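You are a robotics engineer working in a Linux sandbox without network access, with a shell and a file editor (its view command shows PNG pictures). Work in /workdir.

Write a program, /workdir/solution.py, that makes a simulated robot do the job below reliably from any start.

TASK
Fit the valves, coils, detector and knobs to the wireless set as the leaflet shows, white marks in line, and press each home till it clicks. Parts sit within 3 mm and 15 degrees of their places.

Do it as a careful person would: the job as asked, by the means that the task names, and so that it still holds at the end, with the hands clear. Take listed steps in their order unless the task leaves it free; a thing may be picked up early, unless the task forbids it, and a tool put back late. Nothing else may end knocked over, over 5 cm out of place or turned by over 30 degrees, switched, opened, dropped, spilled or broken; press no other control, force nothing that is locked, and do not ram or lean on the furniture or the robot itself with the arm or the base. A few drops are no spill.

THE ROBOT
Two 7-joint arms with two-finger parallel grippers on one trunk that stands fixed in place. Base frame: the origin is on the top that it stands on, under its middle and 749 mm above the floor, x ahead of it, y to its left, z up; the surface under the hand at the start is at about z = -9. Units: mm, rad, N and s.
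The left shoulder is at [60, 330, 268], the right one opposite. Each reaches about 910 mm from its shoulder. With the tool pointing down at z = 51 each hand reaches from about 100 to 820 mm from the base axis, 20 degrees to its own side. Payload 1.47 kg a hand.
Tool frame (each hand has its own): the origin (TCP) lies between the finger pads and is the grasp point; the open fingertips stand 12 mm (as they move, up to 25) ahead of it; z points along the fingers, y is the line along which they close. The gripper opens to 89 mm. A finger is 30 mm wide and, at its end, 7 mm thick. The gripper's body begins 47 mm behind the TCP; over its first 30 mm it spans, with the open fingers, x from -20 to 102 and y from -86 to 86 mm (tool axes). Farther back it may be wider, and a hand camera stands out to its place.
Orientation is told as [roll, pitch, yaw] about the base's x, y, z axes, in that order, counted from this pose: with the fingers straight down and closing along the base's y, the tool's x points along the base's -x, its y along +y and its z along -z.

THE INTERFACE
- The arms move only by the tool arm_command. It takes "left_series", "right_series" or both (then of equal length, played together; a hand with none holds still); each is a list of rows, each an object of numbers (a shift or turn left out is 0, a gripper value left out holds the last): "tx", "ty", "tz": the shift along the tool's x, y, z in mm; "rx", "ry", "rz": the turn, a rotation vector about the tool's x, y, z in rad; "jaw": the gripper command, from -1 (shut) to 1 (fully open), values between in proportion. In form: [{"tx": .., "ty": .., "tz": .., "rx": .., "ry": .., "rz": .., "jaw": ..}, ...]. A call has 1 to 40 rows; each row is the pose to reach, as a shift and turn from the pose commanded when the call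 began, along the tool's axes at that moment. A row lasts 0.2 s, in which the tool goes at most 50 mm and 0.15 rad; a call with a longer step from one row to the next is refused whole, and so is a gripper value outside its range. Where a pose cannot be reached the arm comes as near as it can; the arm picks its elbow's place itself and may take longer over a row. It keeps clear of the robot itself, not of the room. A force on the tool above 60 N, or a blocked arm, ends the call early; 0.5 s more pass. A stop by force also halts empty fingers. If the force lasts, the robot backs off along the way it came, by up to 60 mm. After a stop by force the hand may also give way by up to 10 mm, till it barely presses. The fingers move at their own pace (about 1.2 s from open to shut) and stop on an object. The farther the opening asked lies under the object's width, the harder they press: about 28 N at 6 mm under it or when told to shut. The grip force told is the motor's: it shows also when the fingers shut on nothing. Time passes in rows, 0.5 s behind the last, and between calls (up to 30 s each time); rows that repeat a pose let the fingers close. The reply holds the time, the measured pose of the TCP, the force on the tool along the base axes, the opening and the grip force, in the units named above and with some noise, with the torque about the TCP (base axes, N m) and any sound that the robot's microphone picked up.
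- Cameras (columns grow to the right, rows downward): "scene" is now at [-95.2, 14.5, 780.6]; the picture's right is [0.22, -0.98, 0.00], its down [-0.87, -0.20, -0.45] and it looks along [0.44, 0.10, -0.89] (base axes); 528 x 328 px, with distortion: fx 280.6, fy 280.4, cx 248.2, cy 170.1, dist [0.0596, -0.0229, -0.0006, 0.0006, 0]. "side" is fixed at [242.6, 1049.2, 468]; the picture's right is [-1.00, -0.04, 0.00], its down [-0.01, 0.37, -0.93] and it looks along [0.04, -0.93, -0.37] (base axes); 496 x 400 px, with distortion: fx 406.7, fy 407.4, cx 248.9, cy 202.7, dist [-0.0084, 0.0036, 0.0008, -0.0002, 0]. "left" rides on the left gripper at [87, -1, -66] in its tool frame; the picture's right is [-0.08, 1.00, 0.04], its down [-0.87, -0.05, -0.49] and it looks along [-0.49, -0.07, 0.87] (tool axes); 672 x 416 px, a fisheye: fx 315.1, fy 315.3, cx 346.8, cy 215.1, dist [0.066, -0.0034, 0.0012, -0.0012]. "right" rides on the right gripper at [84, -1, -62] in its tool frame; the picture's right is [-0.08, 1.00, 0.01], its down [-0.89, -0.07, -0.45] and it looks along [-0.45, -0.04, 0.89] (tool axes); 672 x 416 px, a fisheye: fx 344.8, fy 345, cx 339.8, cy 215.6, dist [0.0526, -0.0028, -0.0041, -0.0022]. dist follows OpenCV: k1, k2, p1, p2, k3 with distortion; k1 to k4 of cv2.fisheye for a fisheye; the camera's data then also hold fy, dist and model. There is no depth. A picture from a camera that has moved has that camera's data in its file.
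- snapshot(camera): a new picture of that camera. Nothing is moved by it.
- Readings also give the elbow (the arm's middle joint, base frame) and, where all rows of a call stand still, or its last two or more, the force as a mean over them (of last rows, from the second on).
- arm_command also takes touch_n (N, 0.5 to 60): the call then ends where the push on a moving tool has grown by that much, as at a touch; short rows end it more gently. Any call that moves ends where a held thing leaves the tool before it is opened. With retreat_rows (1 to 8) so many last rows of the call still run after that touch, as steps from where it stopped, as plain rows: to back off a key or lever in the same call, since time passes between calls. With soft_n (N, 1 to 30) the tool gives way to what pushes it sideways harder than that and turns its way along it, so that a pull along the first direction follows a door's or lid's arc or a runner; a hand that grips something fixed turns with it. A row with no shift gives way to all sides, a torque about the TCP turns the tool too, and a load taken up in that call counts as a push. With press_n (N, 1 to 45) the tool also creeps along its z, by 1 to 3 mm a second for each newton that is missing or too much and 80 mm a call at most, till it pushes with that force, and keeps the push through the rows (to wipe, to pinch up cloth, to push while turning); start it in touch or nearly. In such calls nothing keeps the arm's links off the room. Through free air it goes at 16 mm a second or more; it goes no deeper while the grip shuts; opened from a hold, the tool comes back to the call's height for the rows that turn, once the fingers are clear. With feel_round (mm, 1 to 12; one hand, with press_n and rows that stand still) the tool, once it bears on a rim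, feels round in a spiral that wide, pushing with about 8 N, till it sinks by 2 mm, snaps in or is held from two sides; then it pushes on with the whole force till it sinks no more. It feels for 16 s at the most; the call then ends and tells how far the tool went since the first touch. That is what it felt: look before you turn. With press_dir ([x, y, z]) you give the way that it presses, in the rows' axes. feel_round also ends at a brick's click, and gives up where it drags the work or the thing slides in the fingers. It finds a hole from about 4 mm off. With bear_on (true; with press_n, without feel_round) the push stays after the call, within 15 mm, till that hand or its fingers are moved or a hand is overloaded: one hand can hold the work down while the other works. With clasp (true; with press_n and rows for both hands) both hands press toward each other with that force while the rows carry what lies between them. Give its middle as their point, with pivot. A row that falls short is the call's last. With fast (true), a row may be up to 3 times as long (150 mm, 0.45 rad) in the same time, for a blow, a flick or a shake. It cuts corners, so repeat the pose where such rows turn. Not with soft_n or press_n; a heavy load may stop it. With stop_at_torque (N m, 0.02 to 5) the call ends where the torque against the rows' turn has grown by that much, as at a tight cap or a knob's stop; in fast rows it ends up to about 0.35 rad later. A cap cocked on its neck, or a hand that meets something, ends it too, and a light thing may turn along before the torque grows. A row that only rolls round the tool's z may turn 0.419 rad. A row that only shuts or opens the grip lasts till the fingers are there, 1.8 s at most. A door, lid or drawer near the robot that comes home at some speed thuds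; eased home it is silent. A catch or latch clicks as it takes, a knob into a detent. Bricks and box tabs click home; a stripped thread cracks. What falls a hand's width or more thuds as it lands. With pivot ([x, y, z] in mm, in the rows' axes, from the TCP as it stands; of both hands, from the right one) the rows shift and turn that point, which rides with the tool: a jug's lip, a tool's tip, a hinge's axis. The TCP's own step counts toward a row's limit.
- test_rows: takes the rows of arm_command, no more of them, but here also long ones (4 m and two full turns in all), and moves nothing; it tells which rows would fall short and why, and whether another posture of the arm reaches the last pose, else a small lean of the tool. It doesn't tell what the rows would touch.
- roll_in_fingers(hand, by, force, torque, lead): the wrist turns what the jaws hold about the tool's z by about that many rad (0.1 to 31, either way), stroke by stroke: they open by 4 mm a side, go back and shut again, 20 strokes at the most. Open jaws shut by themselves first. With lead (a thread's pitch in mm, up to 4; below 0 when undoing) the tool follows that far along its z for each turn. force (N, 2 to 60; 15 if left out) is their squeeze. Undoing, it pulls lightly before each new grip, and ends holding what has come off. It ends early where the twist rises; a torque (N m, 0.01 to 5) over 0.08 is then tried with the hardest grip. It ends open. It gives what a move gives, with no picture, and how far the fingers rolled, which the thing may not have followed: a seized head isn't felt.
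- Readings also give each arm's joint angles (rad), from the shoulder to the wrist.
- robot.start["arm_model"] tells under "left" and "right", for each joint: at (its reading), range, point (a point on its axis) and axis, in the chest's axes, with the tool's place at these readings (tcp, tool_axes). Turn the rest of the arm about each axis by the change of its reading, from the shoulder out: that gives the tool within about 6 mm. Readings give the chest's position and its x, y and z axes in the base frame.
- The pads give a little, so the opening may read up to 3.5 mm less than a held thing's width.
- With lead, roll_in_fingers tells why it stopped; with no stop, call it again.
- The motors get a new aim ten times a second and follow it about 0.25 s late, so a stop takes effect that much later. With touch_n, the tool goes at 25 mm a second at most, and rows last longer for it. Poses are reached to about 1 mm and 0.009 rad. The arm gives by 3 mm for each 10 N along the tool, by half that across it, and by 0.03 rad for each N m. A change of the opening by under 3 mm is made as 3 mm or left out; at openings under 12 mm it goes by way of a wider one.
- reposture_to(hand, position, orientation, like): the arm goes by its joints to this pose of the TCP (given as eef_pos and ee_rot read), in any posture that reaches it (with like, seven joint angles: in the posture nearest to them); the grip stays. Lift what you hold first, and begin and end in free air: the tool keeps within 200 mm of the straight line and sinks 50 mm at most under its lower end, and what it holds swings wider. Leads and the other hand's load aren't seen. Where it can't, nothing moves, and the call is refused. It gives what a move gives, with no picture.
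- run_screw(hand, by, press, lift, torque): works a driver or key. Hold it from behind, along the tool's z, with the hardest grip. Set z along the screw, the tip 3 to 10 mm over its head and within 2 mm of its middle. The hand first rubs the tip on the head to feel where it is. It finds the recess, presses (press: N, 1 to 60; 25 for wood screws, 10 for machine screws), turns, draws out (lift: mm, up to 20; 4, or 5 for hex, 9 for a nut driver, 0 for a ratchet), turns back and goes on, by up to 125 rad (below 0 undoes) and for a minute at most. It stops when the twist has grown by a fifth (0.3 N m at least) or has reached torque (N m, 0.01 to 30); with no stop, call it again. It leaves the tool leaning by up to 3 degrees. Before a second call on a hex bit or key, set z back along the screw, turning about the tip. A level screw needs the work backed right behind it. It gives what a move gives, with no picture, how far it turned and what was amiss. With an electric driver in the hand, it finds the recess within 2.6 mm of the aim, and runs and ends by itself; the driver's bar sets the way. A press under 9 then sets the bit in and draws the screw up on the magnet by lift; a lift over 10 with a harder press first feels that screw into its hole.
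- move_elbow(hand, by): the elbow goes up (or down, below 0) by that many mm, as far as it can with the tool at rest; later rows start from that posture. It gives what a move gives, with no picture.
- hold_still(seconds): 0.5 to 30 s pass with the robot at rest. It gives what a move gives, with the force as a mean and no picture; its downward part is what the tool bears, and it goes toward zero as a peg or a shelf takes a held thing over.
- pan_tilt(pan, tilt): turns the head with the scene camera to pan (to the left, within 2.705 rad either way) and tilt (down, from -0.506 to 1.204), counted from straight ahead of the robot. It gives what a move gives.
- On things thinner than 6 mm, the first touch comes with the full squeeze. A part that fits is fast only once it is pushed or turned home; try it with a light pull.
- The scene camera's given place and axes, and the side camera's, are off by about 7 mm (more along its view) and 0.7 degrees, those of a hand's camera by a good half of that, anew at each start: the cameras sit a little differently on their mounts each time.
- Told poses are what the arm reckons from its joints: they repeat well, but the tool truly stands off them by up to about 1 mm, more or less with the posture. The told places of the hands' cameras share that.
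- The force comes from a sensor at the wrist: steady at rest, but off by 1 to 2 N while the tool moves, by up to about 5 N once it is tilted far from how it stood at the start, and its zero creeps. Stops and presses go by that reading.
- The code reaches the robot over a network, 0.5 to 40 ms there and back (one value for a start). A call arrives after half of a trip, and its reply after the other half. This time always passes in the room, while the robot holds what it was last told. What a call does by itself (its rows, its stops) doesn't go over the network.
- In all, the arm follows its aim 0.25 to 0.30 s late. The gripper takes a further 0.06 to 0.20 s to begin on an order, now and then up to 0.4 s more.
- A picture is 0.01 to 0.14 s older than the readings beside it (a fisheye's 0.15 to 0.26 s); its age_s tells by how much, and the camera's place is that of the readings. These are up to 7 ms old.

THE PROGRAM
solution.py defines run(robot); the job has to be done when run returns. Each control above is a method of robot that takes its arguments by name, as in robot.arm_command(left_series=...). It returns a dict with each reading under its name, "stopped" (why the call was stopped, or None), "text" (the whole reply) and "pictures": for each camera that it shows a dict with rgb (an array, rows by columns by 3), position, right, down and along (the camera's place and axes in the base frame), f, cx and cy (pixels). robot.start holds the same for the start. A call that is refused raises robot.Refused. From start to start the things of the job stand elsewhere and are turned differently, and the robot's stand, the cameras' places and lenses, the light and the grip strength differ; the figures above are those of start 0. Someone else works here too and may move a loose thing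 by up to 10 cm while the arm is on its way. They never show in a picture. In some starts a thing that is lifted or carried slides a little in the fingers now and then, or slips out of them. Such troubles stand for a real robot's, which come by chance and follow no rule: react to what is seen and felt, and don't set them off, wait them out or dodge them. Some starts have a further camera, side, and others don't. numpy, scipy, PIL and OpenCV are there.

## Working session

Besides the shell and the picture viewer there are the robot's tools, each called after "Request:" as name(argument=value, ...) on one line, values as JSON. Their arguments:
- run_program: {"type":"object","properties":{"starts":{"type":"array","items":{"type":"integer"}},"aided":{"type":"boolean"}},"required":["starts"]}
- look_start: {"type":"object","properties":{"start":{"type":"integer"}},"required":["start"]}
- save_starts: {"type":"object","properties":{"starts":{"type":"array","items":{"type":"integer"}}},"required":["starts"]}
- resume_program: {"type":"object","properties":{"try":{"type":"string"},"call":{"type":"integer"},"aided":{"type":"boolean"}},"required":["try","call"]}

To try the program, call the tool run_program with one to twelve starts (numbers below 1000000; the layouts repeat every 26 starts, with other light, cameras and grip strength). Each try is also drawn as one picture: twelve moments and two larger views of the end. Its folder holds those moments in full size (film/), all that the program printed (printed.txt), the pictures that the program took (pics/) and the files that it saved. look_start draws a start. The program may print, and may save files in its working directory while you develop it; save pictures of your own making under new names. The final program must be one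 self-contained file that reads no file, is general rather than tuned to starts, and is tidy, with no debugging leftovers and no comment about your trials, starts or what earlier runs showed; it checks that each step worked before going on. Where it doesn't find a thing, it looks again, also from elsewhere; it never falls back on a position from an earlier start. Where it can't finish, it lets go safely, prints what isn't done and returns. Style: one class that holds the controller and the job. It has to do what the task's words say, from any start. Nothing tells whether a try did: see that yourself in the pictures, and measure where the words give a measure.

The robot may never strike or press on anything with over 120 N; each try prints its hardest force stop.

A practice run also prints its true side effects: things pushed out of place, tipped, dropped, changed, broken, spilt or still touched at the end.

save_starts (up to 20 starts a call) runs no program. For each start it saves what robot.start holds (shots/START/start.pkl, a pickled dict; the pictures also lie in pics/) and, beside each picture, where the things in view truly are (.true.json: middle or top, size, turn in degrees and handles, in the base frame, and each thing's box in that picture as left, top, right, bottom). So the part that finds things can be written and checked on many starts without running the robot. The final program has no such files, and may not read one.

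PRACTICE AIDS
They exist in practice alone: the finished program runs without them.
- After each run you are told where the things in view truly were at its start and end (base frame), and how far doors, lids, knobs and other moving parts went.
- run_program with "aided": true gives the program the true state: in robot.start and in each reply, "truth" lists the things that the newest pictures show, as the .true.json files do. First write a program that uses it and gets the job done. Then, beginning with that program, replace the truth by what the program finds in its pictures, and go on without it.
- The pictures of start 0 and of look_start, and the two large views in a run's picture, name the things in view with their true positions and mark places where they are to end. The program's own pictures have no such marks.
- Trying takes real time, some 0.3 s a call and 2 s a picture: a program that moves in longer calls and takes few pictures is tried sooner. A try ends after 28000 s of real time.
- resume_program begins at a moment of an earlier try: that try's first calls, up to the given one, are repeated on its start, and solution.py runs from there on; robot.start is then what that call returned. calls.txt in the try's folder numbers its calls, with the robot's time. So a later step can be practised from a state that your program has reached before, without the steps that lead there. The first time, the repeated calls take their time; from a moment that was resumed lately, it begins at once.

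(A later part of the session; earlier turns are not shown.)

```bash
cd /workdir; cat src/c_arm.py src/d_const.py src/e_motion.py
```

```text
# ---------------------------------------------------------------- the arms

def make_arm(start, hand):
    """An arm's joints, and a stock of natural postures from which to solve for a pose."""
    model, chest = start["arm_model"][hand], np.array(start["chest position"])
    axes = unit(model["axis"])
    tool = np.array(model["tool_axes"])
    arm = Record(at=np.array(model["at"]), limits=np.array(model["range"]).T, axes=axes,
                 spin=np.array([np.cross(np.eye(3), axis) for axis in axes]),
                 points=np.array(model["point"] + [model["tcp"]]) + chest,
                 tool=frame(tool[1], tool[2], 0)[:3, :3])
    stock = np.random.default_rng(0).uniform([-2.8, -1.0, -1.1, 0.4, -2.6, -1.5, 0],
                                             [2.8, 1.5, 1.1, 3.1, 2.6, 2.9, 0], (40000, 7))
    pose = forward(arm, stock)[0]
    useful = (pose[:, 2, 2] < 0.3) & (pose[:, 2, 3] > -60) & (pose[:, 2, 3] < 550)
    arm.stock, arm.index = stock[useful], cKDTree(posture_key(pose[useful]))
    return arm


def posture_key(poses):
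    return np.c_[apply(poses, -240 * Z), 200 * poses[:, :3, 2]]


def forward(arm, postures):
    """Tool poses, joint places and joint axes for an array of postures."""
    angles = (postures - arm.at)[..., None, None]
    rotation = np.tile(np.eye(3), (len(postures), 1, 1))
    places, axes = [np.tile(arm.points[0], (len(postures), 1))], []
    for j, spin in enumerate(arm.spin):
        axes.append(rotation @ arm.axes[j])
        rotation = rotation @ (np.eye(3) + np.sin(angles[:, j]) * spin
                               + (1 - np.cos(angles[:, j])) * (spin @ spin))
        places.append(places[-1] + rotation @ (arm.points[j + 1] - arm.points[j]))
    pose = shift(places.pop())
    pose[:, :3, :3] = rotation @ arm.tool
    return pose, np.stack(places, 1), np.stack(axes, 1)


def solve_arm(arm, poses, seeds, steps=8, relax=0):
    """Postures near the seeds that reach the poses, and which of them do.

    Over the first relax steps the spare joint eases towards an upright elbow and away
    from the joints' ends.
    """
    postures = np.array(seeds, float)
    low, high = arm.limits + [[0.03], [-0.03]]
    for step in range(steps + 1):
        tool, places, axes = forward(arm, postures)
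        error = np.c_[(poses - tool)[:, :3, 3] / 300, rotation_of(poses @ inverse(tool))]
        if step == steps:
            return postures, norm(error) < 0.003
        error *= np.minimum(1, 0.5 / (norm(error) + 1e-9))[:, None]
        columns = np.concatenate([np.cross(axes, tool[:, None, :3, 3] - places) / 300, axes], 2)
        jacobian = columns.transpose(0, 2, 1)
        ease = np.zeros_like(postures)
        if step < relax:
            ease = 0.7 * (np.clip(postures, low + 0.3, high - 0.3) - postures)
            ease -= postures * [0, 0, 0.25, 0, 0.05, 0, 0]
        rest = error[..., None] - jacobian @ ease[..., None]
        change = columns @ np.linalg.solve(jacobian @ columns + 1e-3 * np.eye(6), rest)
        postures = np.clip(postures + ease + change[..., 0], low, high)


def stock_seeds(arm, poses, count):
    """For each pose so many stock postures near it, the last joint rolled to suit."""
    seeds = arm.stock[arm.index.query(posture_key(poses), count)[1].ravel()]
    tool, _, axes = forward(arm, seeds)
    have, want = tool[:, :3, 0], np.repeat(poses[:, :3, 0], count, 0)
    seeds[:, 6] = np.arctan2((np.cross(have, want) * axes[:, 6]).sum(1), (have * want).sum(1))
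    return seeds


def tip_ahead(opening):
    """How far the fingertips stand ahead of the TCP: the fingers swing on 55 mm links."""
    return np.sqrt(55.0 ** 2 - (opening / 2 - 9.0) ** 2) - 30.0


def hand_balls(opening, closing_to, camera):
    """The gripper as rows of (x, y, z, radius, comfortable clearance) in the tool frame."""
    half, tip, knuckle = opening / 2, tip_ahead(closing_to), tip_ahead(opening)
    balls = []
    for side in (-1, 1):
        for x in (-15, -5, 5, 15):
            balls += [(x, side * y, z, 0, 5) for y, z in (
                (closing_to / 2 + 2, tip), (half, tip), (half + 7.5, knuckle),
                (half + 8.5, knuckle - 12), (half + 11, knuckle - 25), (half + 14, knuckle - 36))]
        for x in (-8, 8):
            balls += [(x, side * (half + 12), knuckle - 46, 10, 6),
                      (x, side * (half + 28), knuckle - 61, 14, 8),
                      (x, side * (half / 2 + 40), -72, 16, 8)]
        balls += [(0, side * 28, -69, 23, 10), (0, side * 26, -95, 33, 10), (0, side * 15, -125, 41, 12),
                  (-56, side * 15, -88, 6, 8), (-56, side * 15, -119, 6, 8)]
    balls += [(0, 0, -69, 23, 10), (-42, 0, -104, 20, 8), (0, 0, -165, 45, 15), (0, 0, -210, 47, 20),
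              (0, 0, -250, 50, 25)]
    housing = apply(camera, -10 * Z)
    balls += [(*housing, 24, 10), (*(housing + [35, 0, -140]) / 2, 16, 10)]
    return np.array(balls, float)


def link_balls(places, axes):
    """Middles, radii and comfortable clearances of balls that cover wrist, forearm and elbow."""
    shoulder, elbow, wrist = places[:, 1], places[:, 3], places[:, 5]
    back = axes[:, 4] * np.sign(((elbow - wrist) * axes[:, 4]).sum(1))[:, None]
    middles = [wrist + 32 * axes[:, 5], wrist - 32 * axes[:, 5], wrist + 70 * back,
               wrist + 140 * back, wrist + 210 * back, (wrist + 250 * back + elbow) / 2,
               elbow, (shoulder + elbow) / 2]
    return np.stack(middles, 1), np.array([50, 50, 68, 56, 56, 75, 85, 80.0]), np.full(8, 30.0)


def obstacle(name, points):
    return Record(name=name, points=points, faces=faces_of(points),
                  low=points.min(0), high=points.max(0))


def capsule(a, b, radius):
    ball = box(0, np.full(3, 2.0 * radius), 0.59 * radius)
    return np.r_[ball + a, ball + b]


def trunk_obstacles(arms, pan):
    """The post that carries the head, and the columns under the shoulders."""
    post = [lathe([(58, -12), (58, 50)], sides=12), lathe([(38, 50), (38, 100)], sides=12),
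            box((15, 0, 112), (130, 46, 34)), capsule((-10, 0, 140), (-140, 0, 780), 32)]
    found = [obstacle("post", apply(turn(pan * Z), points)) for points in post]
    for hand, arm in arms.items():
        shoulder = arm.points[0]
        foot = shoulder * [1, 1, 0]
        found += [obstacle(hand, points) for points in (
            box(foot - 10 * Z, (142, 142, 20)), lathe([(65, 0), (65, 14)], foot, sides=12),
            lathe([(52, 0), (52, shoulder[2])], foot, sides=12), capsule(shoulder, shoulder, 62))]
    return found


def crowding(middles, radii, comfort, obstacles, margin):
    """A cost for how near each row of balls comes to the obstacles; infinite within margin."""
    slack = np.full(middles.shape[:2], np.inf)
    reach = (radii + comfort + np.max(margin))[:, None]
    low, high = middles - reach, middles + reach
    row_low, row_high = low.min(1), high.max(1)
    for thing in obstacles:
        rows = np.flatnonzero(((row_low < thing.high) & (row_high > thing.low)).all(1))
        row, ball = np.nonzero(((low[rows] < thing.high) & (high[rows] > thing.low)).all(2))
        near = rows[row], ball
        slack[near] = np.minimum(slack[near], distance_to(thing.faces, middles[near]) - radii[ball])
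    cost = (np.clip(1 - slack / comfort, 0, 1) ** 2).max(1)
    return np.where(slack.min(1) < margin, np.inf, 4 * cost)


# ---------------------------------------------------------------- the job

PARKED = np.array([-1.45, -0.25, 0.0, 1.8, 0.0, 1.6, 0.0])
# What the left camera looks at in a survey (x, y, the picture's turn); the right one mirrors it.
SURVEY = [(150, 540, 270), (480, 520, 270), (760, 330, 180), (720, 0, 180), (450, 200, 180),
          (380, -40, 90), (250, 230, 90), (110, 90, 180)]
LIFT, RUNG, HOVER, PLAY = 55.0, 40.0, 12.0, 4.5


class WirelessSetJob:
    """The controller and the job. A step that fails raises RuntimeError."""

    def __init__(self, robot):
        self.robot = robot
        self.reading = robot.start
        self.arms = {hand: make_arm(robot.start, hand) for hand in HANDS}
        self.aim = {hand: self.tool(hand) for hand in HANDS}
        self.told_mount = {hand: inverse(self.tool(hand)) @ camera_pose(self.picture(hand))
                           for hand in HANDS}
        self.mount = dict(self.told_mount)
        self.random = np.random.default_rng(1)
        self.table = -5.0
        self.scale = 1.0
        self.deck = self.top = self.plan = None
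        self.mishaps = []
        self.furniture = []
        self.parts = []
        self.views = []
        self.held = None

    # ------------------------------------------------------------ readings and calls

    def tool(self, hand):
        pose = shift(self.reading[hand + "_eef_pos"])
        pose[:3, :3] = Rotation.from_euler("xyz", self.reading[hand + "_ee_rot"]).as_matrix()
        return pose @ FINGERS_DOWN

    def posture(self, hand):
        return np.array(self.reading[hand + "_joint angles"])

    def opening(self, hand):
        return float(np.clip(self.reading[hand + "_gripper_width"], 0, FULL_OPENING))

    def picture(self, camera):
        return self.robot.snapshot(camera=camera)["pictures"][camera]

    def force(self, hand):
        return np.array(self.reading.get(hand + "_mean force", self.reading[hand + "_contact_force"]))

    def call(self, control, **arguments):
        """Uses a control, keeps its readings and listens; returns why it stopped early, if it did."""
        self.reading = getattr(self.robot, control)(**arguments)
        hands = np.array([self.tool(hand) for hand in HANDS])
        for sound in self.reading.get("heard", "").split(", "):
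            home = sound in ("snap", "click")
            parts = [part for part in self.parts if part.fitted != home]
            if parts and (home or sound == "pop"):
                min(parts, key=lambda part: norm((self.deck @ part.seat - hands)[:, :2, 3]).min()).fitted = home
        return self.reading["stopped"]

    def series(self, hand, poses):
        change = inverse(self.aim[hand]) @ poses
        rows = np.c_[change[:, :3, 3], rotation_of(change)].tolist()
        return {hand + "_series": [dict(zip(("tx", "ty", "tz", "rx", "ry", "rz"), row)) for row in rows]}

    def follow(self, hand, poses, **options):
        """Leads the tool through some poses; returns why it stopped early, if it did."""
        stopped = self.call("arm_command", **self.series(hand, poses), **options)
        distance, angle = apart(self.tool(hand), poses[-1])
        strayed = max(distance, 100 * angle) > 3 + 1.2 * norm(self.force(hand))
        self.aim[hand] = self.tool(hand) if stopped or strayed or "press_n" in options else poses[-1]
        return stopped

    def move(self, hand, pose, step=40.0, rest=0, **options):
        """Moves the tool along a straight line and lets it rest there for so many rows."""
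        change = inverse(self.aim[hand]) @ pose
        way, rotation = change[:3, 3], rotation_of(change)
        count = int(min(max(norm(way) / step, norm(rotation) / 0.12), 34)) + 1
        done = np.minimum(np.arange(1, count + rest + 1) / count, 1)[:, None]
        return self.follow(hand, self.aim[hand] @ shift(done * way) @ turn(done * rotation), **options)

    def rise(self, hand, height, **options):
        return self.move(hand, shift(height * Z) @ self.aim[hand], **options)

    def set_jaw(self, hand, opening):
        jaw = float(np.clip(2 * opening / FULL_OPENING - 1, -1, 1))
        if self.call("arm_command", **{hand + "_series": [{"jaw": jaw}] * 2}):
            self.aim[hand] = self.tool(hand)

    # ------------------------------------------------------------ keeping clear

    def obstacles(self, hand, without=None):
        """All that this hand has to keep clear of while the other arm is parked."""
        other = OTHER[hand]
        places = forward(self.arms[other], PARKED[None])[1][0]
        found = trunk_obstacles(self.arms, self.reading["head pan, tilt"][0])
        found.append(obstacle(other, capsule(places[1] + 40 * Z, places[3], 80)))
        found += self.furniture
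        return found + [obstacle(part.name, apply(part.pose, part.hull)) for part in self.parts
                        if part.pose is not None and part is not without]

    def hand_cost(self, poses, balls, obstacles, margin=1.0):
        middles = apply(poses, balls[:, :3])
        cost = crowding(middles, balls[:, 3], balls[:, 4], obstacles, margin)
        lowest = (middles[..., 2] - 1.1 * balls[:, 3]).min(1)
        return np.where(lowest < self.table + margin, np.inf, cost)

    def link_cost(self, hand, postures, obstacles, margin=1.0):
        """A cost for how near the links come to things; infinite where they would touch."""
        middles, radii, comfort = link_balls(*forward(self.arms[hand], postures)[1:])
        cost = crowding(middles, radii, comfort, [thing for thing in obstacles if thing.name != hand], margin)
        return np.where((middles[..., 2] - radii).min(1) < self.table + 10, np.inf, cost)

    def posture_cost(self, hand, postures):
        """A cost for awkward postures; infinite where the arm would meet itself or the other arm."""
        arm, other = self.arms[hand], self.arms[OTHER[hand]]
        tool, places, axes = forward(arm, postures)
        middles, radii, _ = link_balls(places, axes)
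        camera = (tool @ self.mount[hand])[:, None, :3, 3]
        body = np.concatenate([apply(tool, np.outer((-250, -190, -130), Z)), places[:, 5:6]], 1)
        own_gap, other_gap = (norm((body - some.points[0])[..., :2]).min(1) for some in (arm, other))
        camera_gap = np.min([norm((camera[:, 0] - some.points[0])[:, :2]) for some in (arm, other)], 0)
        room = np.minimum(postures - arm.limits[0], arm.limits[1] - postures)
        cost = 2 * (np.clip(1 - room / 0.2, 0, 1) ** 2).sum(1)
        cost += 3 * np.clip([-0.7, 0.9, 0.4] - postures[:, 1::2], 0, 0.8).sum(1)
        cost += 0.3 * postures[:, 2] ** 2 + 0.1 * postures[:, 4] ** 2
        cost += np.clip([170 - own_gap, 230 - other_gap, 125 - camera_gap], 0, None).sum(0) / 20
        for failed_hand, failed in self.mishaps:
            cost += 3 * (failed_hand == hand) * np.exp(-(norm(postures - failed) / 0.5) ** 2)
        cramped = (own_gap < 125) | (other_gap < 160) | (postures[:, 3] > 2.95)
        return np.where(cramped | ((norm(middles - camera) - radii).min(1) < 25), np.inf, cost)

    def arm_cost(self, hand, postures, obstacles, margin=1.0):
        return self.link_cost(hand, postures, obstacles, margin) + self.posture_cost(hand, postures)

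    def reach(self, hand, poses, balls, obstacles, above=0.0, margin=1.0):
        """For each pose a cost, and the posture that high above it from which to go down."""
        cost = self.hand_cost(poses, balls, obstacles, margin)
        postures = np.zeros((len(poses), 7))
        free = np.flatnonzero(np.isfinite(cost))
        if len(free):
            arm, tries = self.arms[hand], 3
            low = np.repeat(poses[free], tries, 0)
            found, good = solve_arm(arm, low, stock_seeds(arm, poses[free], tries), 10, 6)
            extra = np.where(good, self.arm_cost(hand, found, obstacles, margin), np.inf)
            best = extra.reshape(-1, tries).argmin(1) + tries * np.arange(len(free))
            found, extra = found[best], extra[best]
            if above:
                high = shift(above * Z) @ poses[free]
                found, good = solve_arm(arm, high, found, 4)
                extra = np.maximum(extra, self.arm_cost(hand, found, obstacles, margin))
                extra[~good | np.isinf(self.hand_cost(high, balls, obstacles, margin))] = np.inf
            cost[free] += extra
            postures[free] = found
        return cost, postures

    def balls_now(self, hand):
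        """The gripper as it is now, with what it holds."""
        balls = hand_balls(self.opening(hand), self.opening(hand), self.mount[hand])
        if self.held and self.held.hand == hand:
            load = apply(self.held.grip, self.held.part.hull)
            balls = np.r_[balls, np.c_[load, np.tile([0, 5], (len(load), 1))]]
        return balls

    # ------------------------------------------------------------ travelling

    def way_is_free(self, hand, a, b, balls, obstacles, least):
        """Whether the arm keeps so far clear between two postures, and farther away from its ends."""
        postures = np.linspace(a, b, int(max(abs(b - a) * [40, 40, 30, 30, 20, 20, 8])) + 3)
        poses = forward(self.arms[hand], postures)[0]
        gone = norm(postures[:, None] - [a, b]).min(1)
        margin = np.minimum(least + 70 * gone, 38)
        return (poses[:, 2, 3].max() < 580 and poses[:, 0, 3].min() > poses[[0, -1], 0, 3].min(initial=0) - 30
                and np.isfinite(self.hand_cost(poses, balls, obstacles, margin)).all()
                and np.isfinite(self.link_cost(hand, postures, obstacles, margin / 2)).all()
                and np.isfinite(self.posture_cost(hand, postures))[gone > 0.2].all())

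    def ladder(self, hand, posture, balls, obstacles):
        """A posture and those straight above it, as far as the tool is free to rise."""
        arm, rungs = self.arms[hand], [posture]
        pose = forward(arm, posture[None])[0]
        while len(rungs) < 8 and pose[0, 2, 3] < 480:
            pose = shift(RUNG * Z) @ pose
            found, good = solve_arm(arm, pose, rungs[-1:], 5)
            cost = self.hand_cost(pose, balls, obstacles, -2) + self.link_cost(hand, found, obstacles, 0)
            if not good[0] or np.isinf(cost[0]):
                break
            rungs.append(found[0])
        return rungs

    def routes(self, hand, goal):
        """Yields free routes to a posture, each as a height to rise and postures to pass."""
        arm, balls, obstacles = self.arms[hand], self.balls_now(hand), self.obstacles(hand)
        ladders = [self.ladder(hand, end, balls, obstacles) for end in (self.posture(hand), goal)]
        for least in 14, 0:
            trees = [[(RUNG * i, [rung]) for i, rung in enumerate(ladder)] for ladder in ladders]
            for (rise, a), (_, b) in sorted(itertools.product(*trees), key=lambda pair: pair[0][0] + pair[1][0]):
                if self.way_is_free(hand, a[0], b[0], balls, obstacles, least):
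                    yield rise, b
            for spread in np.linspace(0.03, 0.5, 300):
                (rise, a), (drop, b) = (tree[self.random.integers(len(tree))] for tree in trees)
                via = a[-1] + self.random.random() * (b[-1] - a[-1])
                via[1:6] += self.random.random() * (PARKED - via)[1:6]
                via = np.clip(via + self.random.normal(0, spread, 7), *(arm.limits + [[0.1], [-0.1]]))
                if (not self.way_is_free(hand, via, via, balls, obstacles, 30)
                        or self.posture_cost(hand, via[None])[0] > 2 + 10 * spread):
                    continue
                from_a, from_b = (self.way_is_free(hand, end[-1], via, balls, obstacles, least) for end in (a, b))
                if from_a and from_b:
                    yield rise, a[1:] + [via] + b[::-1]
                trees[0] += [(rise, a + [via])] * bool(from_a and len(a) < 10 * spread)
                trees[1] += [(drop, b + [via])] * bool(from_b and len(b) < 10 * spread)

    def glide(self, hand, goal):
        """Leads the tool along the way that it takes when the joints go evenly to a posture."""
        start = self.posture(hand)
        poses = forward(self.arms[hand], np.linspace(start, goal, int(abs(goal - start).sum() / 0.04) + 2))[0]
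        for stretch in np.array_split(poses, len(poses) // 40 + 1):
            if "short by" in self.robot.test_rows(**self.series(hand, stretch))["text"]:
                return None
            stopped = self.follow(hand, stretch)
            if stopped:
                return stopped
        return None

    def swing(self, hand, goal):
        """Goes to a posture in hops in which the tool goes nearly straight; tells if it got there."""
        postures = np.linspace(self.posture(hand), goal, 13)
        poses = forward(self.arms[hand], postures)[0]
        path = poses[:, :3, 3]
        bulge = norm(path - np.linspace(path[0], path[-1], 13)).max()
        if bulge > 110 or path[:, 2].min() < path[[0, -1], 2].min() - 30:
            if not self.swing(hand, postures[6]):
                return False
        try:
            stopped = self.call("reposture_to", hand=hand, position=path[-1].tolist(), like=goal.tolist(),
                                orientation=roll_pitch_yaw(poses[-1] @ FINGERS_DOWN).tolist())
        except self.robot.Refused:
            stopped = self.glide(hand, goal)
        self.aim[hand] = self.tool(hand)
        if stopped:
            raise RuntimeError(f"the {hand} arm {stopped}")
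        return apart(self.tool(hand), poses[-1], 100 * X)[0] < 10

    def travel(self, hand, goal):
        """Brings an arm to a posture through free air."""
        if abs(goal - PARKED)[:6].max() > 0:
            self.park(OTHER[hand])
        pose = forward(self.arms[hand], goal[None])[0][0]
        for failures in range(4):
            height, postures = next(itertools.islice(self.routes(hand, goal), 2 * failures, None), (0, []))
            if not postures:
                break
            if height:
                self.rise(hand, height)
            if all(self.swing(hand, posture) for posture in postures):
                if postures[-1] is not goal:
                    self.move(hand, pose, step=25)
                if apart(self.tool(hand), pose)[0] < 8:
                    return
                break
        self.mishaps.append((hand, goal))
        raise RuntimeError(f"the {hand} arm finds no way to its goal")

    def park(self, hand):
        now = self.posture(hand)
        if abs(now - PARKED)[:6].max() > 0.35:
            self.travel(hand, np.r_[PARKED[:6], np.clip(now[6], -2.8, 2.8)])

    def viewpoints(self, hand, target, ways, distance, rolls=circle(8)):
        """Costs and postures for seeing a target along each way, the picture turned by each roll."""
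        ways, downs = np.repeat(unit(ways), len(rolls), 0), np.tile(heading(rolls), (len(ways), 1))
        cameras = frame(downs, ways, target - distance * ways) @ turn(deg(-8) * X)
        cost, postures = self.reach(hand, cameras @ inverse(self.mount[hand]), self.balls_now(hand),
                                    self.obstacles(hand), margin=15)
        for thing in self.obstacles(hand):
            if distance_to(thing.faces, target) > 5:
                cost[hidden_by(thing.faces, target, cameras[:, :3, 3])] = np.inf
        return cost + 0.4 * abs(postures - self.posture(hand)).max(1), postures
```

```bash
cd /workdir; cat src/g_plan.py src/h_job.py
```

```text
    # ------------------------------------------------------------ planning a transfer

    def grip_costs(self, hand, part, poses, grips, above):
        """Costs and postures (poses by grips) for holding a part at each pose by each grip."""
        tools = (poses[:, None] @ grips).reshape(-1, 4, 4)
        balls = hand_balls(part.width + 2 * PLAY, part.width, self.mount[hand])
        cost, postures = np.full(len(tools), np.inf), np.zeros((len(tools), 7))
        level = (abs(tools[:, 2, 1]) < 0.52) & (tools[:, 2, 2] < 0.1)
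        cost[level], postures[level] = self.reach(hand, tools[level], balls, self.obstacles(hand, part), above, 1.5)
        cost += 12 * tools[:, 2, 1] ** 2
        return cost.reshape(len(poses), len(grips)), postures.reshape(len(poses), len(grips), 7)

    def seats(self, part):
        """The poses in which a part is rightly fitted."""
        count = 1 if part.marked else 4 if part.kind == "knob" else 2
        return self.deck @ part.seat @ turn(np.outer(circle(count), Z))

    def seat_costs(self, hand, part, grips):
        """As grip_costs, for pressing a part home: best from straight above, with its mark in view."""
        cost, postures = self.grip_costs(hand, part, self.seats(part), grips, part.entry + LIFT)
        cost += 3.3 * np.clip(np.arccos(np.clip(-grips[:, 2, 2], -1, 1)) - 0.15, 0, 2)
        if part.kind == "valve":
            cost += 1.5 * (1 + grips[:, 1, 0])
        return cost, postures

    def room(self, part, points):
        """How far points lie from the table's edge and from everything but the part."""
        gaps = [distance_to(thing.faces, points) for thing in self.obstacles("left", part)]
        return np.min(gaps + [-40 - distance_to(self.top, points[..., :2])], 0)

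    def free_spots(self, part, count=12):
        """Bare places on the table, near the part and its seat but spread out, and their costs."""
        known = np.concatenate([thing.points for thing in self.obstacles("left") if thing.low[2] < 30])
        places = self.plan.points[::8, ::8].reshape(-1, 3)
        mottled = np.uint8(~self.plan.seen | (norm(self.plan.tones) > 0.25))
        bare = cv2.distanceTransform(1 - mottled, cv2.DIST_L2, 3)[::8, ::8].ravel() * self.plan.pitch
        among = 50 - distance_to(faces_of(known[:, :2]), places[:, :2])
        room = np.min([bare, among, self.room(part, places)], 0)
        detour = norm(places - part.pose[:3, 3]) + norm(places - self.seats(part)[0, :3, 3])
        cramped = np.clip([110 - room, 0.6 * (260 - places[:, 0])], 0, None).sum(0)
        cost = np.where(room > 45, detour / 500 + cramped / 40, np.inf)
        spots, left = [], cost.copy()
        while len(spots) < count and np.isfinite(left.min()):
            spots.append(left.argmin())
            left[norm(places - places[spots[-1]]) < 90] = np.inf
        return places[spots] * (1, 1, 0) + self.table * Z, cost[spots]

    def stopovers(self, part):
        """Poses in which to put a part down on its way, each with the cost of going on from there."""
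        spots, spot_cost = self.free_spots(part)
        grips, goals, costs = part.grips, [], []
        for rest in (poses[0] for poses in part.rests if apply(poses[0], part.hull)[:, 2].min() < 1):
            goals.append((shift(spots)[:, None] @ turn(np.outer(circle(8), Z)) @ rest).reshape(-1, 4, 4))
            onward = np.full(len(goals[-1]), 12.0)
            for hand in HANDS if rest[2, 2] > 0.9 or not part.marked else ():
                tools = shift(self.table * Z) @ rest @ grips.poses
                balls = hand_balls(part.width + 2 * PLAY, part.width, self.mount[hand])
                fitting = np.isfinite(self.hand_cost(tools, balls, [], 1.5)) & (abs(tools[:, 2, 1]) < 0.1)
                seating = self.seat_costs(hand, part, grips.poses[fitting])[0].min(0) + grips.cost[fitting]
                few = varied(grips.poses[fitting], seating)
                taking = self.grip_costs(hand, part, goals[-1], grips.poses[fitting][few], LIFT)[0]
                onward = np.minimum(onward, (taking + seating[few]).min(1, initial=np.inf))
            if part.marked:
                onward = np.repeat(onward.reshape(-1, 8).mean(1), 8)
            costs.append(onward + np.repeat(spot_cost, 8) + 2 + 3 * part.moves)
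        return np.concatenate(goals), np.concatenate(costs)

    def holds_on(self, part):
        """For each hand, the grips by which it can take a part (or holds it), their costs and postures."""
        if self.held:
            hand = self.held.hand
            return [(hand, inverse(self.held.grip)[None], np.zeros(1), self.posture(hand)[None])]
        found = []
        for hand in HANDS:
            (cost,), (postures,) = self.grip_costs(hand, part, part.pose[None], part.grips.poses, LIFT)
            good = np.isfinite(cost)
            if good.any():
                found.append((hand, part.grips.poses[good], (cost + part.grips.cost)[good], postures[good]))
        return found

    def plan_transfer(self, part):
        """The best way to bring a part to its seat, or else to a spot from which that can be done."""
        def consider(hand, grips, taking, starts, goals, cost, postures, final):
            cost = cost + taking + 0.1 * abs(postures - starts).max(2)
            if cost.size:
                goal, grip = np.unravel_index(cost.argmin(), cost.shape)
                plans.append(Record(cost=cost.min(), hand=hand, grip=grips[grip], over_part=starts[grip],
                                    goal=goals[goal], over_goal=postures[goal, grip], final=final))
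                plans[-1].dbg = round(np.degrees(np.arccos(-grips[grip][2, 2].clip(-1, 1)))), round(float(taking[grip]), 1)  # DEV

        holds, plans = self.holds_on(part), [Record(cost=np.inf)]
        if stands(part) or not part.marked:
            for hold in holds:
                cost, postures = self.seat_costs(hold[0], part, hold[1])
                consider(*hold, self.seats(part), cost + 3 * max(part.misses - 1, 0) ** 2, postures, True)
        if holds and min(plan.cost for plan in plans) > 6:
            goals, onward = self.stopovers(part)
            for hand, grips, taking, starts in holds:
                few = varied(grips, taking + np.clip(grips[:, 2, 2] + 0.7, 0, 1))
                cost, postures = self.grip_costs(hand, part, goals, grips[few], LIFT)
                cost += onward[:, None] + np.clip(grips[few, 2, 2] + 0.7, 0, 1)
                consider(hand, grips[few], taking[few], starts[few], goals, cost, postures, False)
        return min(plans, key=lambda plan: plan.cost)

    # ------------------------------------------------------------ handling a part

    def holds(self, hand, part):
        return abs(self.opening(hand) - part.width) < 4.5 and self.reading[hand + "_gripper_force"] > 8

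    def take(self, part):
        """Finds a part and picks it up, or first drags it clear if it lies too close to something."""
        self.locate(part)
        if part.marked and stands(part):
            self.read_mark(part)
        plan = self.plan_transfer(part)
        keep(self, part)  # DEV
        if plan.cost > 18 + 9 * part.moves and self.drag(part):
            return
        if np.isinf(plan.cost):
            raise RuntimeError("no hand can take it where it lies")
        print("PLAN", part.name, plan.hand, plan.final, round(plan.cost, 1), plan.dbg, part.pose[:3, 3], plan.goal[:3, 3])  # DEV
        hand = plan.hand
        self.set_jaw(hand, part.width + 2 * PLAY)
        self.travel(hand, plan.over_part)
        self.confirm(part, self.look(hand))
        tool = part.pose @ plan.grip
        self.move(hand, shift(40 * Z) @ tool, step=15)
        touched = self.move(hand, tool, step=8, touch_n=7)
        if apart(self.tool(hand), tool)[0] < 3.5:
            if touched:
                self.rise(hand, 1)
            self.set_jaw(hand, part.width - 9)
        if not self.holds(hand, part):
            self.mishaps.append((hand, plan.over_part))
            self.set_jaw(hand, part.width + 2 * PLAY)
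            raise RuntimeError("the fingers missed it")
        grip = inverse(self.tool(hand)) @ part.pose
        grip[1, 3] = inverse(plan.grip)[1, 3]
        self.held = Record(hand=hand, part=part, grip=grip)
        self.rise(hand, LIFT, step=12)
        self.measure_grip(self.look(hand))

    def touch_top(self, part, points, move):
        """Sets the shut fingertips on one of some points so that they can go on by a move; gives the hand."""
        tools, options = (shift(points)[:, None] @ fingertip_poses()).reshape(-1, 4, 4), []
        for hand in HANDS:
            balls, obstacles = hand_balls(0, 0, self.mount[hand]), self.obstacles(hand, part)
            cost, postures = self.reach(hand, tools, balls, obstacles, LIFT)
            for share in 0.5, 1:
                cost = np.maximum(cost, self.reach(hand, shift(share * move) @ tools, balls, obstacles)[0])
            options += zip(cost + 15 * (1 + tools[:, 2, 2]), [hand] * len(tools), postures, tools)
        cost, hand, posture, tool = min(options, key=lambda option: option[0])
        if np.isinf(cost):
            return None
        self.travel(hand, posture)
        self.set_jaw(hand, 0)
        self.move(hand, shift(15 * Z) @ tool, step=8, touch_n=4)
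        self.move(hand, shift(-8 * Z) @ tool, step=1.5, touch_n=3)
        return hand

    def drag(self, part):
        """Draws a part nearer or into the open with the fingertips on top of it; tells if it could."""
        hull, points = apply(part.pose, part.hull), apply(part.pose, np.outer((14, part.waist), Z))
        points[:, 2] = hull[:, 2].max()
        angle, length = grid(circle(16), (30, 60, 90, 120)).T
        moves = length[:, None] * heading(angle + np.arctan2(*part.pose[1::-1, 2]))
        swept = self.room(part, hull + np.linspace(0, moves, 9)[:, :, None]).min(2)
        stretch = np.min([norm(points[1] + moves - arm.points[0]) for arm in self.arms.values()], 0)
        rolling = (part.kind == "valve") * abs(np.sin(angle))
        gain = np.minimum(swept[-1], 90) - np.maximum(stretch, 720) - (0.05 + rolling) * length
        gain[(swept.min(0) < np.minimum(swept[0], 4) - 2) | (points[0, 2] > self.table + 55)] = -np.inf
        for best in np.argsort(-gain)[:min(np.isfinite(gain).sum(), 16)]:
            hand = self.touch_top(part, points[:1 + (part.kind == "valve")], moves[best])
            if hand:
                say("drag", part.name, moves[best], gain[best], self.aim[hand][:3, 2])  # DEV
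                self.move(hand, shift(moves[best]) @ self.aim[hand], step=4, press_n=5,
                          press_dir=(-self.aim[hand][2, :3]).tolist())
                self.rise(hand, LIFT)
                part.pose, part.moves = shift(moves[best]) @ part.pose, part.moves + 0.3
                return True
        return False

    def measure_grip(self, view):
        """Checks how the part lies in the fingers, and finds it anew if it has slid or swung in them."""
        held, part = self.held, self.held.part
        if not self.holds(held.hand, part):
            raise RuntimeError("it slipped out of the fingers")
        was = view.tool @ held.grip
        sight = frame(view.tool[:3, 1], apply(was, part.middle) - view.camera[:3, 3], 0)[:3, :3]
        pose, share = fit([view], part.model, was, (0.25, 0.5, 0.01, 0.001, 0.001, 0.002), (6, 4, 4), axes=sight)
        first = share  # DEV
        if share < 0.7:
            pads, axes = (tip_ahead(part.width) - 8) * Z, view.tool[:3, :3]
            guesses = [view.tool @ shift((x, 0, z)) @ turn(swing * Y, pads) @ held.grip
                       for x, z, swing in grid((0, -5, 5), (0, -5, 5), (0, -0.25, 0.25))]
            slid = max((fit([view], part.model, guess, (1, 0.5, 1, 0.002, 0.03, 0.002), (12, 8, 5, 4), axes=axes)
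                        for guess in guesses), key=lambda found: found[1] - 0.01 * apart(found[0], was)[0])
            if slid[1] > max(share + 0.22, 0.45):
                pose, share = slid
                say("slid", part.name, first, share, (inverse(view.tool) @ pose - held.grip)[:3, 3])  # DEV
        if part.marked and stands(part):
            angle, plainness = mark_angle([view], part, pose, self.scale)
            print("  mark in hand", np.degrees(angle), plainness)  # DEV
            if plainness > 0.3 and (part.kind == "valve" or np.cos(angle) < 0.95):
                pose = pose @ turn(angle * Z)
        print("grip", first, share, (inverse(view.tool) @ pose - held.grip)[:3, 3], np.degrees(rotation_of(inverse(view.tool) @ pose @ inverse(held.grip))), off(part, pose))  # DEV
        dump("grip", view, part, was, pose, self.deck, self.scale)  # DEV
        held.grip = inverse(view.tool) @ pose

    def let_go(self, pose):
        """Opens the fingers on a part that now rests in a pose, and lifts them clear."""
        hand, part, self.held = self.held.hand, self.held.part, None
        part.pose = pose
        self.set_jaw(hand, part.width + 2 * PLAY)
        self.rise(hand, LIFT, step=12)

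    def deliver(self, part):
        """Carries the held part to its seat, or to a spot from which it can be taken better."""
        plan = self.plan_transfer(part)
        if np.isinf(plan.cost):
            raise RuntimeError("there is no place to bring it to")
        print("GOAL", part.name, plan.final, round(plan.cost, 1), plan.goal[:3, 3])  # DEV
        self.travel(plan.hand, plan.over_goal)
        view = self.look(plan.hand)
        self.measure_grip(view)
        if plan.final:
            self.insert(part, plan.hand, self.follow_set(view) @ plan.goal)
        else:
            self.set_down(part, plan.hand, plan.goal)

    def set_down(self, part, hand, goal):
        tool = goal @ inverse(self.held.grip)
        if self.move(hand, shift(8 * Z) @ tool, step=8, touch_n=5):
            self.furniture.append(obstacle("block", box(goal[:3, 3], np.full(3, 40))))
            raise RuntimeError("something lies where it was to be put down")
        self.move(hand, shift(-5 * Z) @ tool, step=1, touch_n=3)
        part.moves, part.misses = part.moves + 1, 0
        self.let_go(goal)

    def press(self, part, hand, home, idle):
        """Presses down ever harder, giving way sideways, till the part clicks or the fingers slide.

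        Gives how far the tool has stayed above the height at which the part would be home.
        """
        for _ in range(30):
            force = self.force(hand) - idle
            left = self.tool(hand)[2, 3] - home
            if part.fitted or left < -4.5 or force[2] > (48 if left < 7 else 22):
                break
            if self.move(hand, shift(np.r_[0.15 * force[:2], -1.5]) @ self.aim[hand], rest=2):
                break
        say("PRESS", part.name, part.fitted, round(force[2]), round(left, 1)) if not part.fitted else print("PRESS", part.name, force, left)  # DEV
        self.move(hand, self.tool(hand), step=4)
        return left

    def line_up(self, hand, tool):
        """Brings the tool to a pose close by, making up for what the arm falls short."""
        for _ in range(3):
            self.move(hand, tool, step=4, rest=1)
            self.aim[hand] = self.tool(hand)
            if norm((self.aim[hand] - tool)[:2, 3]) < 0.5:
                break

    def feel_in(self, part, hand, tool):
        """Sets the held part lightly on its seat, on one spot after another, till it sinks in."""
        for offset in probes() @ frame(tool[:3, 1], Z, 0)[:3, :2].T:
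            self.line_up(hand, shift(offset + (part.entry + 4) * Z) @ tool)
            self.move(hand, shift(offset + (part.entry - 6) * Z) @ tool, step=1.5, touch_n=5)
            depth = part.entry + (tool - self.tool(hand))[2, 3]
            print("probe", offset[:2], round(depth, 1))  # DEV
            if depth > 3.5:
                return True
            self.rise(hand, 5, step=4)
            if depth < -3.5:
                break
        return False

    def insert(self, part, hand, goal):
        """Lines the held part up over its seat, feels it in and presses it home."""
        if part.kind == "valve":
            goal = goal @ turn(deg((0, 5, -5)[part.misses % 3]) * Z)
        self.move(hand, shift((part.entry + HOVER) * Z) @ goal @ inverse(self.held.grip), step=12, touch_n=7)
        view, idle = self.look(hand), self.force(hand)
        self.measure_grip(view)
        goal = self.follow_set(view) @ goal
        tool = goal @ inverse(self.held.grip)
        left = self.press(part, hand, tool[2, 3], idle) if self.feel_in(part, hand, tool) else part.entry
        if left > 7 and not part.fitted:
            part.misses += 1
            raise RuntimeError("it did not find its way in")
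        self.let_go(goal)

    def press_from_above(self, part):
        """Presses a part that sits in its seat but has not clicked, with the shut fingertips."""
        top = apply(part.pose, part.hull[:, 2].max() * Z)
        hand = self.touch_top(part, [top], np.zeros(3))
        if not hand:
            raise RuntimeError("no hand can press it")
        fingertips = apply(self.tool(hand), grid((-15, 15), (-7, 7), [tip_ahead(0)]))[:, 2].min()
        left = self.press(part, hand, self.tool(hand)[2, 3] + top[2] - fingertips, self.force(hand))
        self.rise(hand, LIFT)
        if not part.fitted:
            part.pose = shift(left * Z) @ part.pose
            raise RuntimeError("it does not click")

    def back_off(self):
        """After a failed step: lifts a low hand, and gives up a part that has left the fingers."""
        if self.held and not self.holds(self.held.hand, self.held.part):
            under = self.tool(self.held.hand)[:3, 3] * (1, 1, 0) + self.table * Z
            self.let_go(shift(under) @ self.held.part.rests[0][0])
        for hand in HANDS:
            if self.tool(hand)[2, 3] < 180:
                self.rise(hand, 40, step=12)

    # ------------------------------------------------------------ the whole job

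    def fit_part(self, part):
        """Takes one step after another with a part till it has clicked home."""
        for _ in range(16):
            if part.fitted:
                return
            try:
                if self.held:
                    self.deliver(self.held.part)
                elif part.pose is not None and apart(part.pose, self.deck @ part.seat)[0] < 6:
                    self.press_from_above(part)
                else:
                    self.take(part)
            except RuntimeError as trouble:
                say("TROUBLE", part.name, str(trouble)[:90])  # DEV
                part.troubles = getattr(part, "troubles", 0) + 1  # DEV
                self.back_off()
                if part.troubles > 3 and not self.held: return  # DEV
                if part.troubles > 6: raise KeyError("stuck")  # DEV

    def run(self):
        self.take_stock()
        for part in self.parts:
            self.fit_part(part)
        for hand in HANDS:
            self.park(hand)


def run(robot):
    WirelessSetJob(robot).run()
```

```bash
cd /workdir; cat src/f_look.py
```

```text
    # ------------------------------------------------------------ finding things

    def calibrate(self, views, deck, scale, reaches):
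        """Takes over the deck's pose, the scale and the cameras' mounts if the views bear them out."""
        mounts, deck, scale, share = calibrate(views, self.mount, deck, scale, reaches)
        if share > 0.6:
            self.mount, self.deck, self.scale = mounts, deck, scale
            self.table = deck[2, 3] - DECK_HEIGHT * scale
        for view in views:
            view.camera = view.tool @ self.mount[view.hand]
        return share > 0.6

    def find_set(self):
        plan = self.table_plan(self.views, (0, -750), (950, 750), self.table, 5, above=70)
        poses = shift((self.table + DECK_HEIGHT) * Z) @ turn(np.outer(circle(90), Z))
        found = [(score, pose, scale) for scale in (0.96, 1.04)
                 for score, pose in matches(plan, scaled(set_model(), scale), poses, 10)]
        found.sort(key=lambda match: -match[0])
        return any(self.calibrate(self.views, pose @ turn(flip * Z), scale, (10, 8, 6, 4, 3, 2))
                   for flip in (0, np.pi) for _, pose, scale in found)

    def fixed_furniture(self):
        """The set with what stands out of its deck, and the leaflet."""
        shapes = [box(-DECK_HEIGHT / 2 * Z, (350, 180, DECK_HEIGHT))]
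        shapes += [piece.points for piece in set_model() if piece.faces is not None]
        shapes += [lathe([(3, 0), (3, 14.3)], at, sides=6) for at in (*DIALS, SMALL_SHAFT)]
        found = [obstacle("set", apply(self.deck, self.scale * shape)) for shape in shapes]
        leaflet = leaflet_shape(shared_features(self.views), self.table)
        return found + ([] if leaflet is None else [obstacle("leaflet", leaflet)])

    def sightings(self, thing, plans, covers, way=-Z):
        """Where some plans and the views behind them show a thing, as (belief up to 1, pose)."""
        guesses = [] if thing.pose is None else [(plans[0], 0.55, thing.pose)]
        for poses in thing.rests:
            poses = shift(plans[0].floor * Z) @ poses
            height = apply(poses[0], thing.model[0].points)[:, 2].max()
            plan = min(plans, key=lambda plan: abs(plan.points[0, 0, 2] - height))
            guesses += [(plan, *match) for match in matches(plan, thing.model, poses, 4, way) if match[0] > 0.2]
        found = []
        for plan, score, pose in guesses:
            spot = norm(plan.points - apply(pose, thing.middle)).argmin()
            best = np.argsort(-plan.worth.reshape(len(plan.views), -1)[:, spot])[:4]
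            views = [plan.views[i] for i in best]
            pose, share = settle(views, thing.model, pose, covers)
            middle = apply(pose, thing.middle)
            if (all(distance_to(cover.faces, middle) > 0 for cover in covers)
                    and has_colour(views, thing.model[0], pose)):
                found.append((score * share, pose))
        return found

    def table_plan(self, views, low, high, floor, pitch, covers=(), above=15):
        """A plan of what lies on a floor of that height, with the light on the table made even."""
        plan = plan_view(views, low, high, floor + above, pitch, covers)
        plan.floor, plan.layers = floor, None
        plan.seen = (plan.worth.max(0) > 0.1) & (distance_to(self.top, plan.points[..., :2]) < 5)
        tones = plan.tones
        for slack in (0.4, 0.25, 0.15, 0.12):
            bare = np.float32(plan.seen * np.exp(-norm(tones / (slack, 0.1, 0.1)) ** 2))[..., None]
            sums = np.dstack([bare * plan.tones, bare])
            for _ in range(3):
                sums = cv2.blur(sums, (int(80 / pitch) | 1,) * 2)
            tones = plan.tones - sums[..., :3] / (sums[..., 3:] + 1e-4)
        plan.tones = tones * plan.seen[..., None]
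        return plan

    def find_all(self, things, least=0.2):
        """Gives each thing the place in the survey that shows it best and is not taken."""
        covers = self.covers()
        plans = [self.table_plan(self.views, (-60, -820), (1020, 820), self.table, pitch, covers, above)
                 for pitch, above in ((3, 15), (4, 75))]
        found = [(belief, thing, pose) for thing in things
                 for belief, pose in self.sightings(thing, plans, covers)]
        for belief, thing, pose in sorted(found, key=lambda sighting: -sighting[0]):
            thing.dbg = getattr(thing, 'dbg', []) + [(belief, apply(pose, thing.middle), self.taken(thing, pose))]  # DEV
            if belief > least and thing.pose is None and not self.taken(thing, pose):
                thing.pose = pose
        self.plan = plans[0]

    def look(self, hand):
        """A new view from where the hand is, once it has come to rest."""
        self.call("hold_still", seconds=0.5)
        picture = self.picture(hand)
        tool = camera_pose(picture) @ inverse(self.told_mount[hand])
        self.aim[hand] = tool
        view = make_view(picture, hand, tool, self.opening(hand), self.mount[hand])
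        if self.plan:
            pixels = project(view, self.plan.points[::3, ::3])
            bare = (self.plan.seen & (norm(self.plan.tones) < 0.1))[::3, ::3] & in_frame(view, pixels)
            bare &= sample(uncovered(view, self.furniture, 3), pixels) > 0.9
            if bare.any():
                view.cast = np.median(tone(sample(view.rgb, pixels))[bare], 0)
        return view

    def look_at(self, hands, target, ways, distance, rolls=circle(8)):
        """A view of a target along the handiest of some ways, or None if no hand gets there."""
        for _ in range(3):
            options = [(cost, hand, posture) for hand in hands for cost, posture
                       in zip(*self.viewpoints(hand, target, ways, distance, rolls))]
            cost, hand, posture = min(options, key=lambda option: option[0])
            if np.isinf(cost):
                distance += 50
                continue
            try:
                self.travel(hand, posture)
            except RuntimeError:
                continue
            return self.look(hand)
        return None

    def survey(self, offset=(0, 0, 0)):
        """Takes new views of the whole table."""
        views = []
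        for hand in HANDS:
            foot = self.arms[hand].points[0] * (1, 1, 0)
            for x, y, roll in SURVEY:
                target = np.array([x, y * SIDE[hand], 0.0]) + offset
                eye = foot + unit(target - foot) * np.clip(norm(target - foot), 300, 640) + 440 * Z
                eye[0] = max(eye[0], 190)
                for turns in ([0], [-30, 30, -60, 60]):
                    rolls = SIDE[hand] * deg(roll + np.array(turns))
                    views.append(self.look_at([hand], target, [target - eye], norm(target - eye), rolls))
                    if views[-1]:
                        break
        if not any(views):
            raise RuntimeError("no hand can look round")
        self.views = [view for view in views if view]
        even_out(self.views)

    def views_of_set(self, hands):
        views = [self.look_at([hand], self.deck[:3, 3], 0.6 * heading(side + deg([-30, 0, 30])) - Z, 250)
                 for hand in hands for side in circle(3)]
        return [view for view in views if view]

    def take_stock(self):
        """Finds the table, the set, the leaflet, the wooden blocks and the parts."""
        self.furniture = [obstacle("unknown", box(900 * X, (1400, 2400, 570)))]
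        for hand in HANDS:
            self.rise(hand, max(350 - self.tool(hand)[2, 3], 0))
        for offset in (0, 0, 0), (60, 60, 0), (-40, -80, 0):
            self.survey(offset)
            self.top = table_top(plan_view(self.views, (-50, -900), (1150, 900), self.table, 10))
            if self.find_set():
                break
        else:
            raise RuntimeError("the set is nowhere to be seen")
        self.furniture = self.fixed_furniture()
        self.views += self.views_of_set(HANDS[::-1])
        self.calibrate(self.views, self.deck, self.scale, (5, 3, 2, 2))
        even_out(self.views)
        self.furniture = self.fixed_furniture()
        blocks, self.parts = make_blocks(self.scale), make_parts(self.scale)
        self.find_all(blocks + self.parts)
        self.furniture += [obstacle("block", apply(block.pose, block.hull))
                           for block in blocks if block.pose is not None]

    def covers(self):
        """What may hide a loose part."""
        fitted = [obstacle(part.name, apply(part.pose, part.hull)) for part in self.parts if part.fitted]
        return (trunk_obstacles(self.arms, self.reading["head pan, tilt"][0]) + fitted
                + [thing for thing in self.furniture if thing.name != "block"])

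    def taken(self, thing, pose):
        """Whether another part is known to lie where this thing seems to."""
        return any(norm(apply(part.pose, part.middle) - apply(pose, thing.middle)) < 25
                   for part in self.parts if part.pose is not None and part is not thing)

    def spot(self, part, view, near, radius):
        """Looks for a part round a place in a view, and updates its neighbours as well."""
        covers = self.covers()
        plan = self.table_plan([view], near - radius, near + radius, self.table, 2.5, covers)
        for other in sorted(self.parts, key=lambda other: other is part):
            was = near if other is part or other.pose is None else apply(other.pose, other.middle)
            if other.fitted or norm(was - near) > radius - 50:
                continue
            found = [(belief - 0.001 * norm(apply(pose, other.middle) - was), pose) for belief, pose
                     in self.sightings(other, [plan], covers, unit(was - view.camera[:3, 3]))
                     if not self.taken(other, pose)]
            belief, pose = max(found, key=lambda sighting: sighting[0], default=(0, None))
            print("spot", other.name, sorted([round(b, 2) for b, _ in found])[::-1], None if pose is None else apply(pose, other.middle) - was)  # DEV
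            if belief > (0.25 if other is part else 0.45):
                other.pose = pose
                if other is part:
                    return True
        return False

    def locate(self, part):
        """Finds a part anew from close by, looking ever more widely."""
        for distance, radius in (210, 170), (330, 300), (210, 170), (260, 170):
            if part.pose is None:
                self.survey(self.random.uniform(-50, 50, 3) * (1, 1, 0))
                self.find_all([other for other in self.parts if other.pose is None])
            if part.pose is None:
                break
            near = apply(part.pose, part.middle)
            slopes = (0.75,) if part.kind == "valve" and stands(part) else (0.1, 0.45)
            view = self.look_at(HANDS, near, np.vstack([slope * heading(circle(6)) - Z for slope in slopes]), distance)
            if view and self.spot(part, view, near, radius):
                if norm(apply(part.pose, part.middle) - view.camera[:3, 3]) < 320:
                    part.views = [view]
                    return
            elif radius > 200:
                part.pose = None
        raise RuntimeError("it is nowhere to be seen")

    def read_mark(self, part):
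        """Turns an upright part's pose to where its white mark is, looking from more sides if need be."""
        target = apply(part.pose, 20 * Z)
        first = target - part.views[0].camera[:3, 3]
        for side in deg([180, 90, 270, 0, 135, 225, 315, 45, 0]) + np.arctan2(first[1], first[0]):
            angle, plainness = mark_angle(part.views, part, part.pose, self.scale)
            print("mark", np.degrees(angle), plainness)  # DEV
            if plainness > 0.2:
                part.pose = part.pose @ turn(angle * Z)
                return
            ways = np.vstack([slope * heading(side + deg([-12, 12])) - Z for slope in (0.85, 0.6)])
            view = self.look_at(HANDS, target, ways, 190)
            if view:
                self.confirm(part, view)
        raise RuntimeError("its white mark is not to be seen")

    def confirm(self, part, view):
        """Checks that a part still lies where it did, and measures its pose more closely."""
        covers = self.covers()
        pose, share = settle([view], part.model, part.pose, covers)
        print("confirm", share, apart(pose, part.pose, part.middle))  # DEV
        if share < 0.35 or apart(pose, part.pose, part.middle)[0] > 10:
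            raise RuntimeError("it is no longer where it was")
        part.views.append(view)
        both, common = settle(part.views, part.model, part.pose, covers)
        if common > share - 0.2:
            pose = fit([view], part.model, both, (1, 1, 0.02, 5e-4, 5e-4, 0.02), (5, 3, 3), covers)[0]
        else:
            part.views = [view]
        print("  both", common, apart(pose, both, part.middle), "low", apply(pose, part.hull)[:, 2].min() - self.table, pose[2, :3], off(part, pose))  # DEV
        part.pose = pose

    def follow_set(self, view):
        """Measures how the set has shifted; if it has been moved far, looks for it anew."""
        before = self.deck
        covers = [thing for thing in self.covers() if thing.name != "set"]
        covers.append(obstacle("load", apply(view.tool @ self.held.grip, self.held.part.hull)))
        deck, share = max((fit([view], scaled(set_model(), self.scale), before,
                               (3, 3, 0.05, 1e-5, 1e-5, 0.01), reaches, covers)
                           for reaches in ((5, 3, 2), (18, 12, 8, 5, 3, 2))), key=lambda found: found[1])
        print("deck", share, (deck - self.deck)[:3, 3])  # DEV
        lost = share < 0.3
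        if share > 0.62:
            self.deck = deck
        elif lost and not self.calibrate(self.views_of_set([view.hand]), before, self.scale, (8, 5, 3, 2)):
            self.survey()
            self.find_set()
        change = self.deck @ inverse(before)
        self.furniture = [obstacle("set", apply(change, thing.points)) if thing.name == "set" else thing
                          for thing in self.furniture]
        for part in self.parts:
            if part.fitted:
                part.pose = change @ part.pose
        if lost:
            self.held.part.misses += 1
            raise RuntimeError("the set did not show where it had stood")
        return change
```

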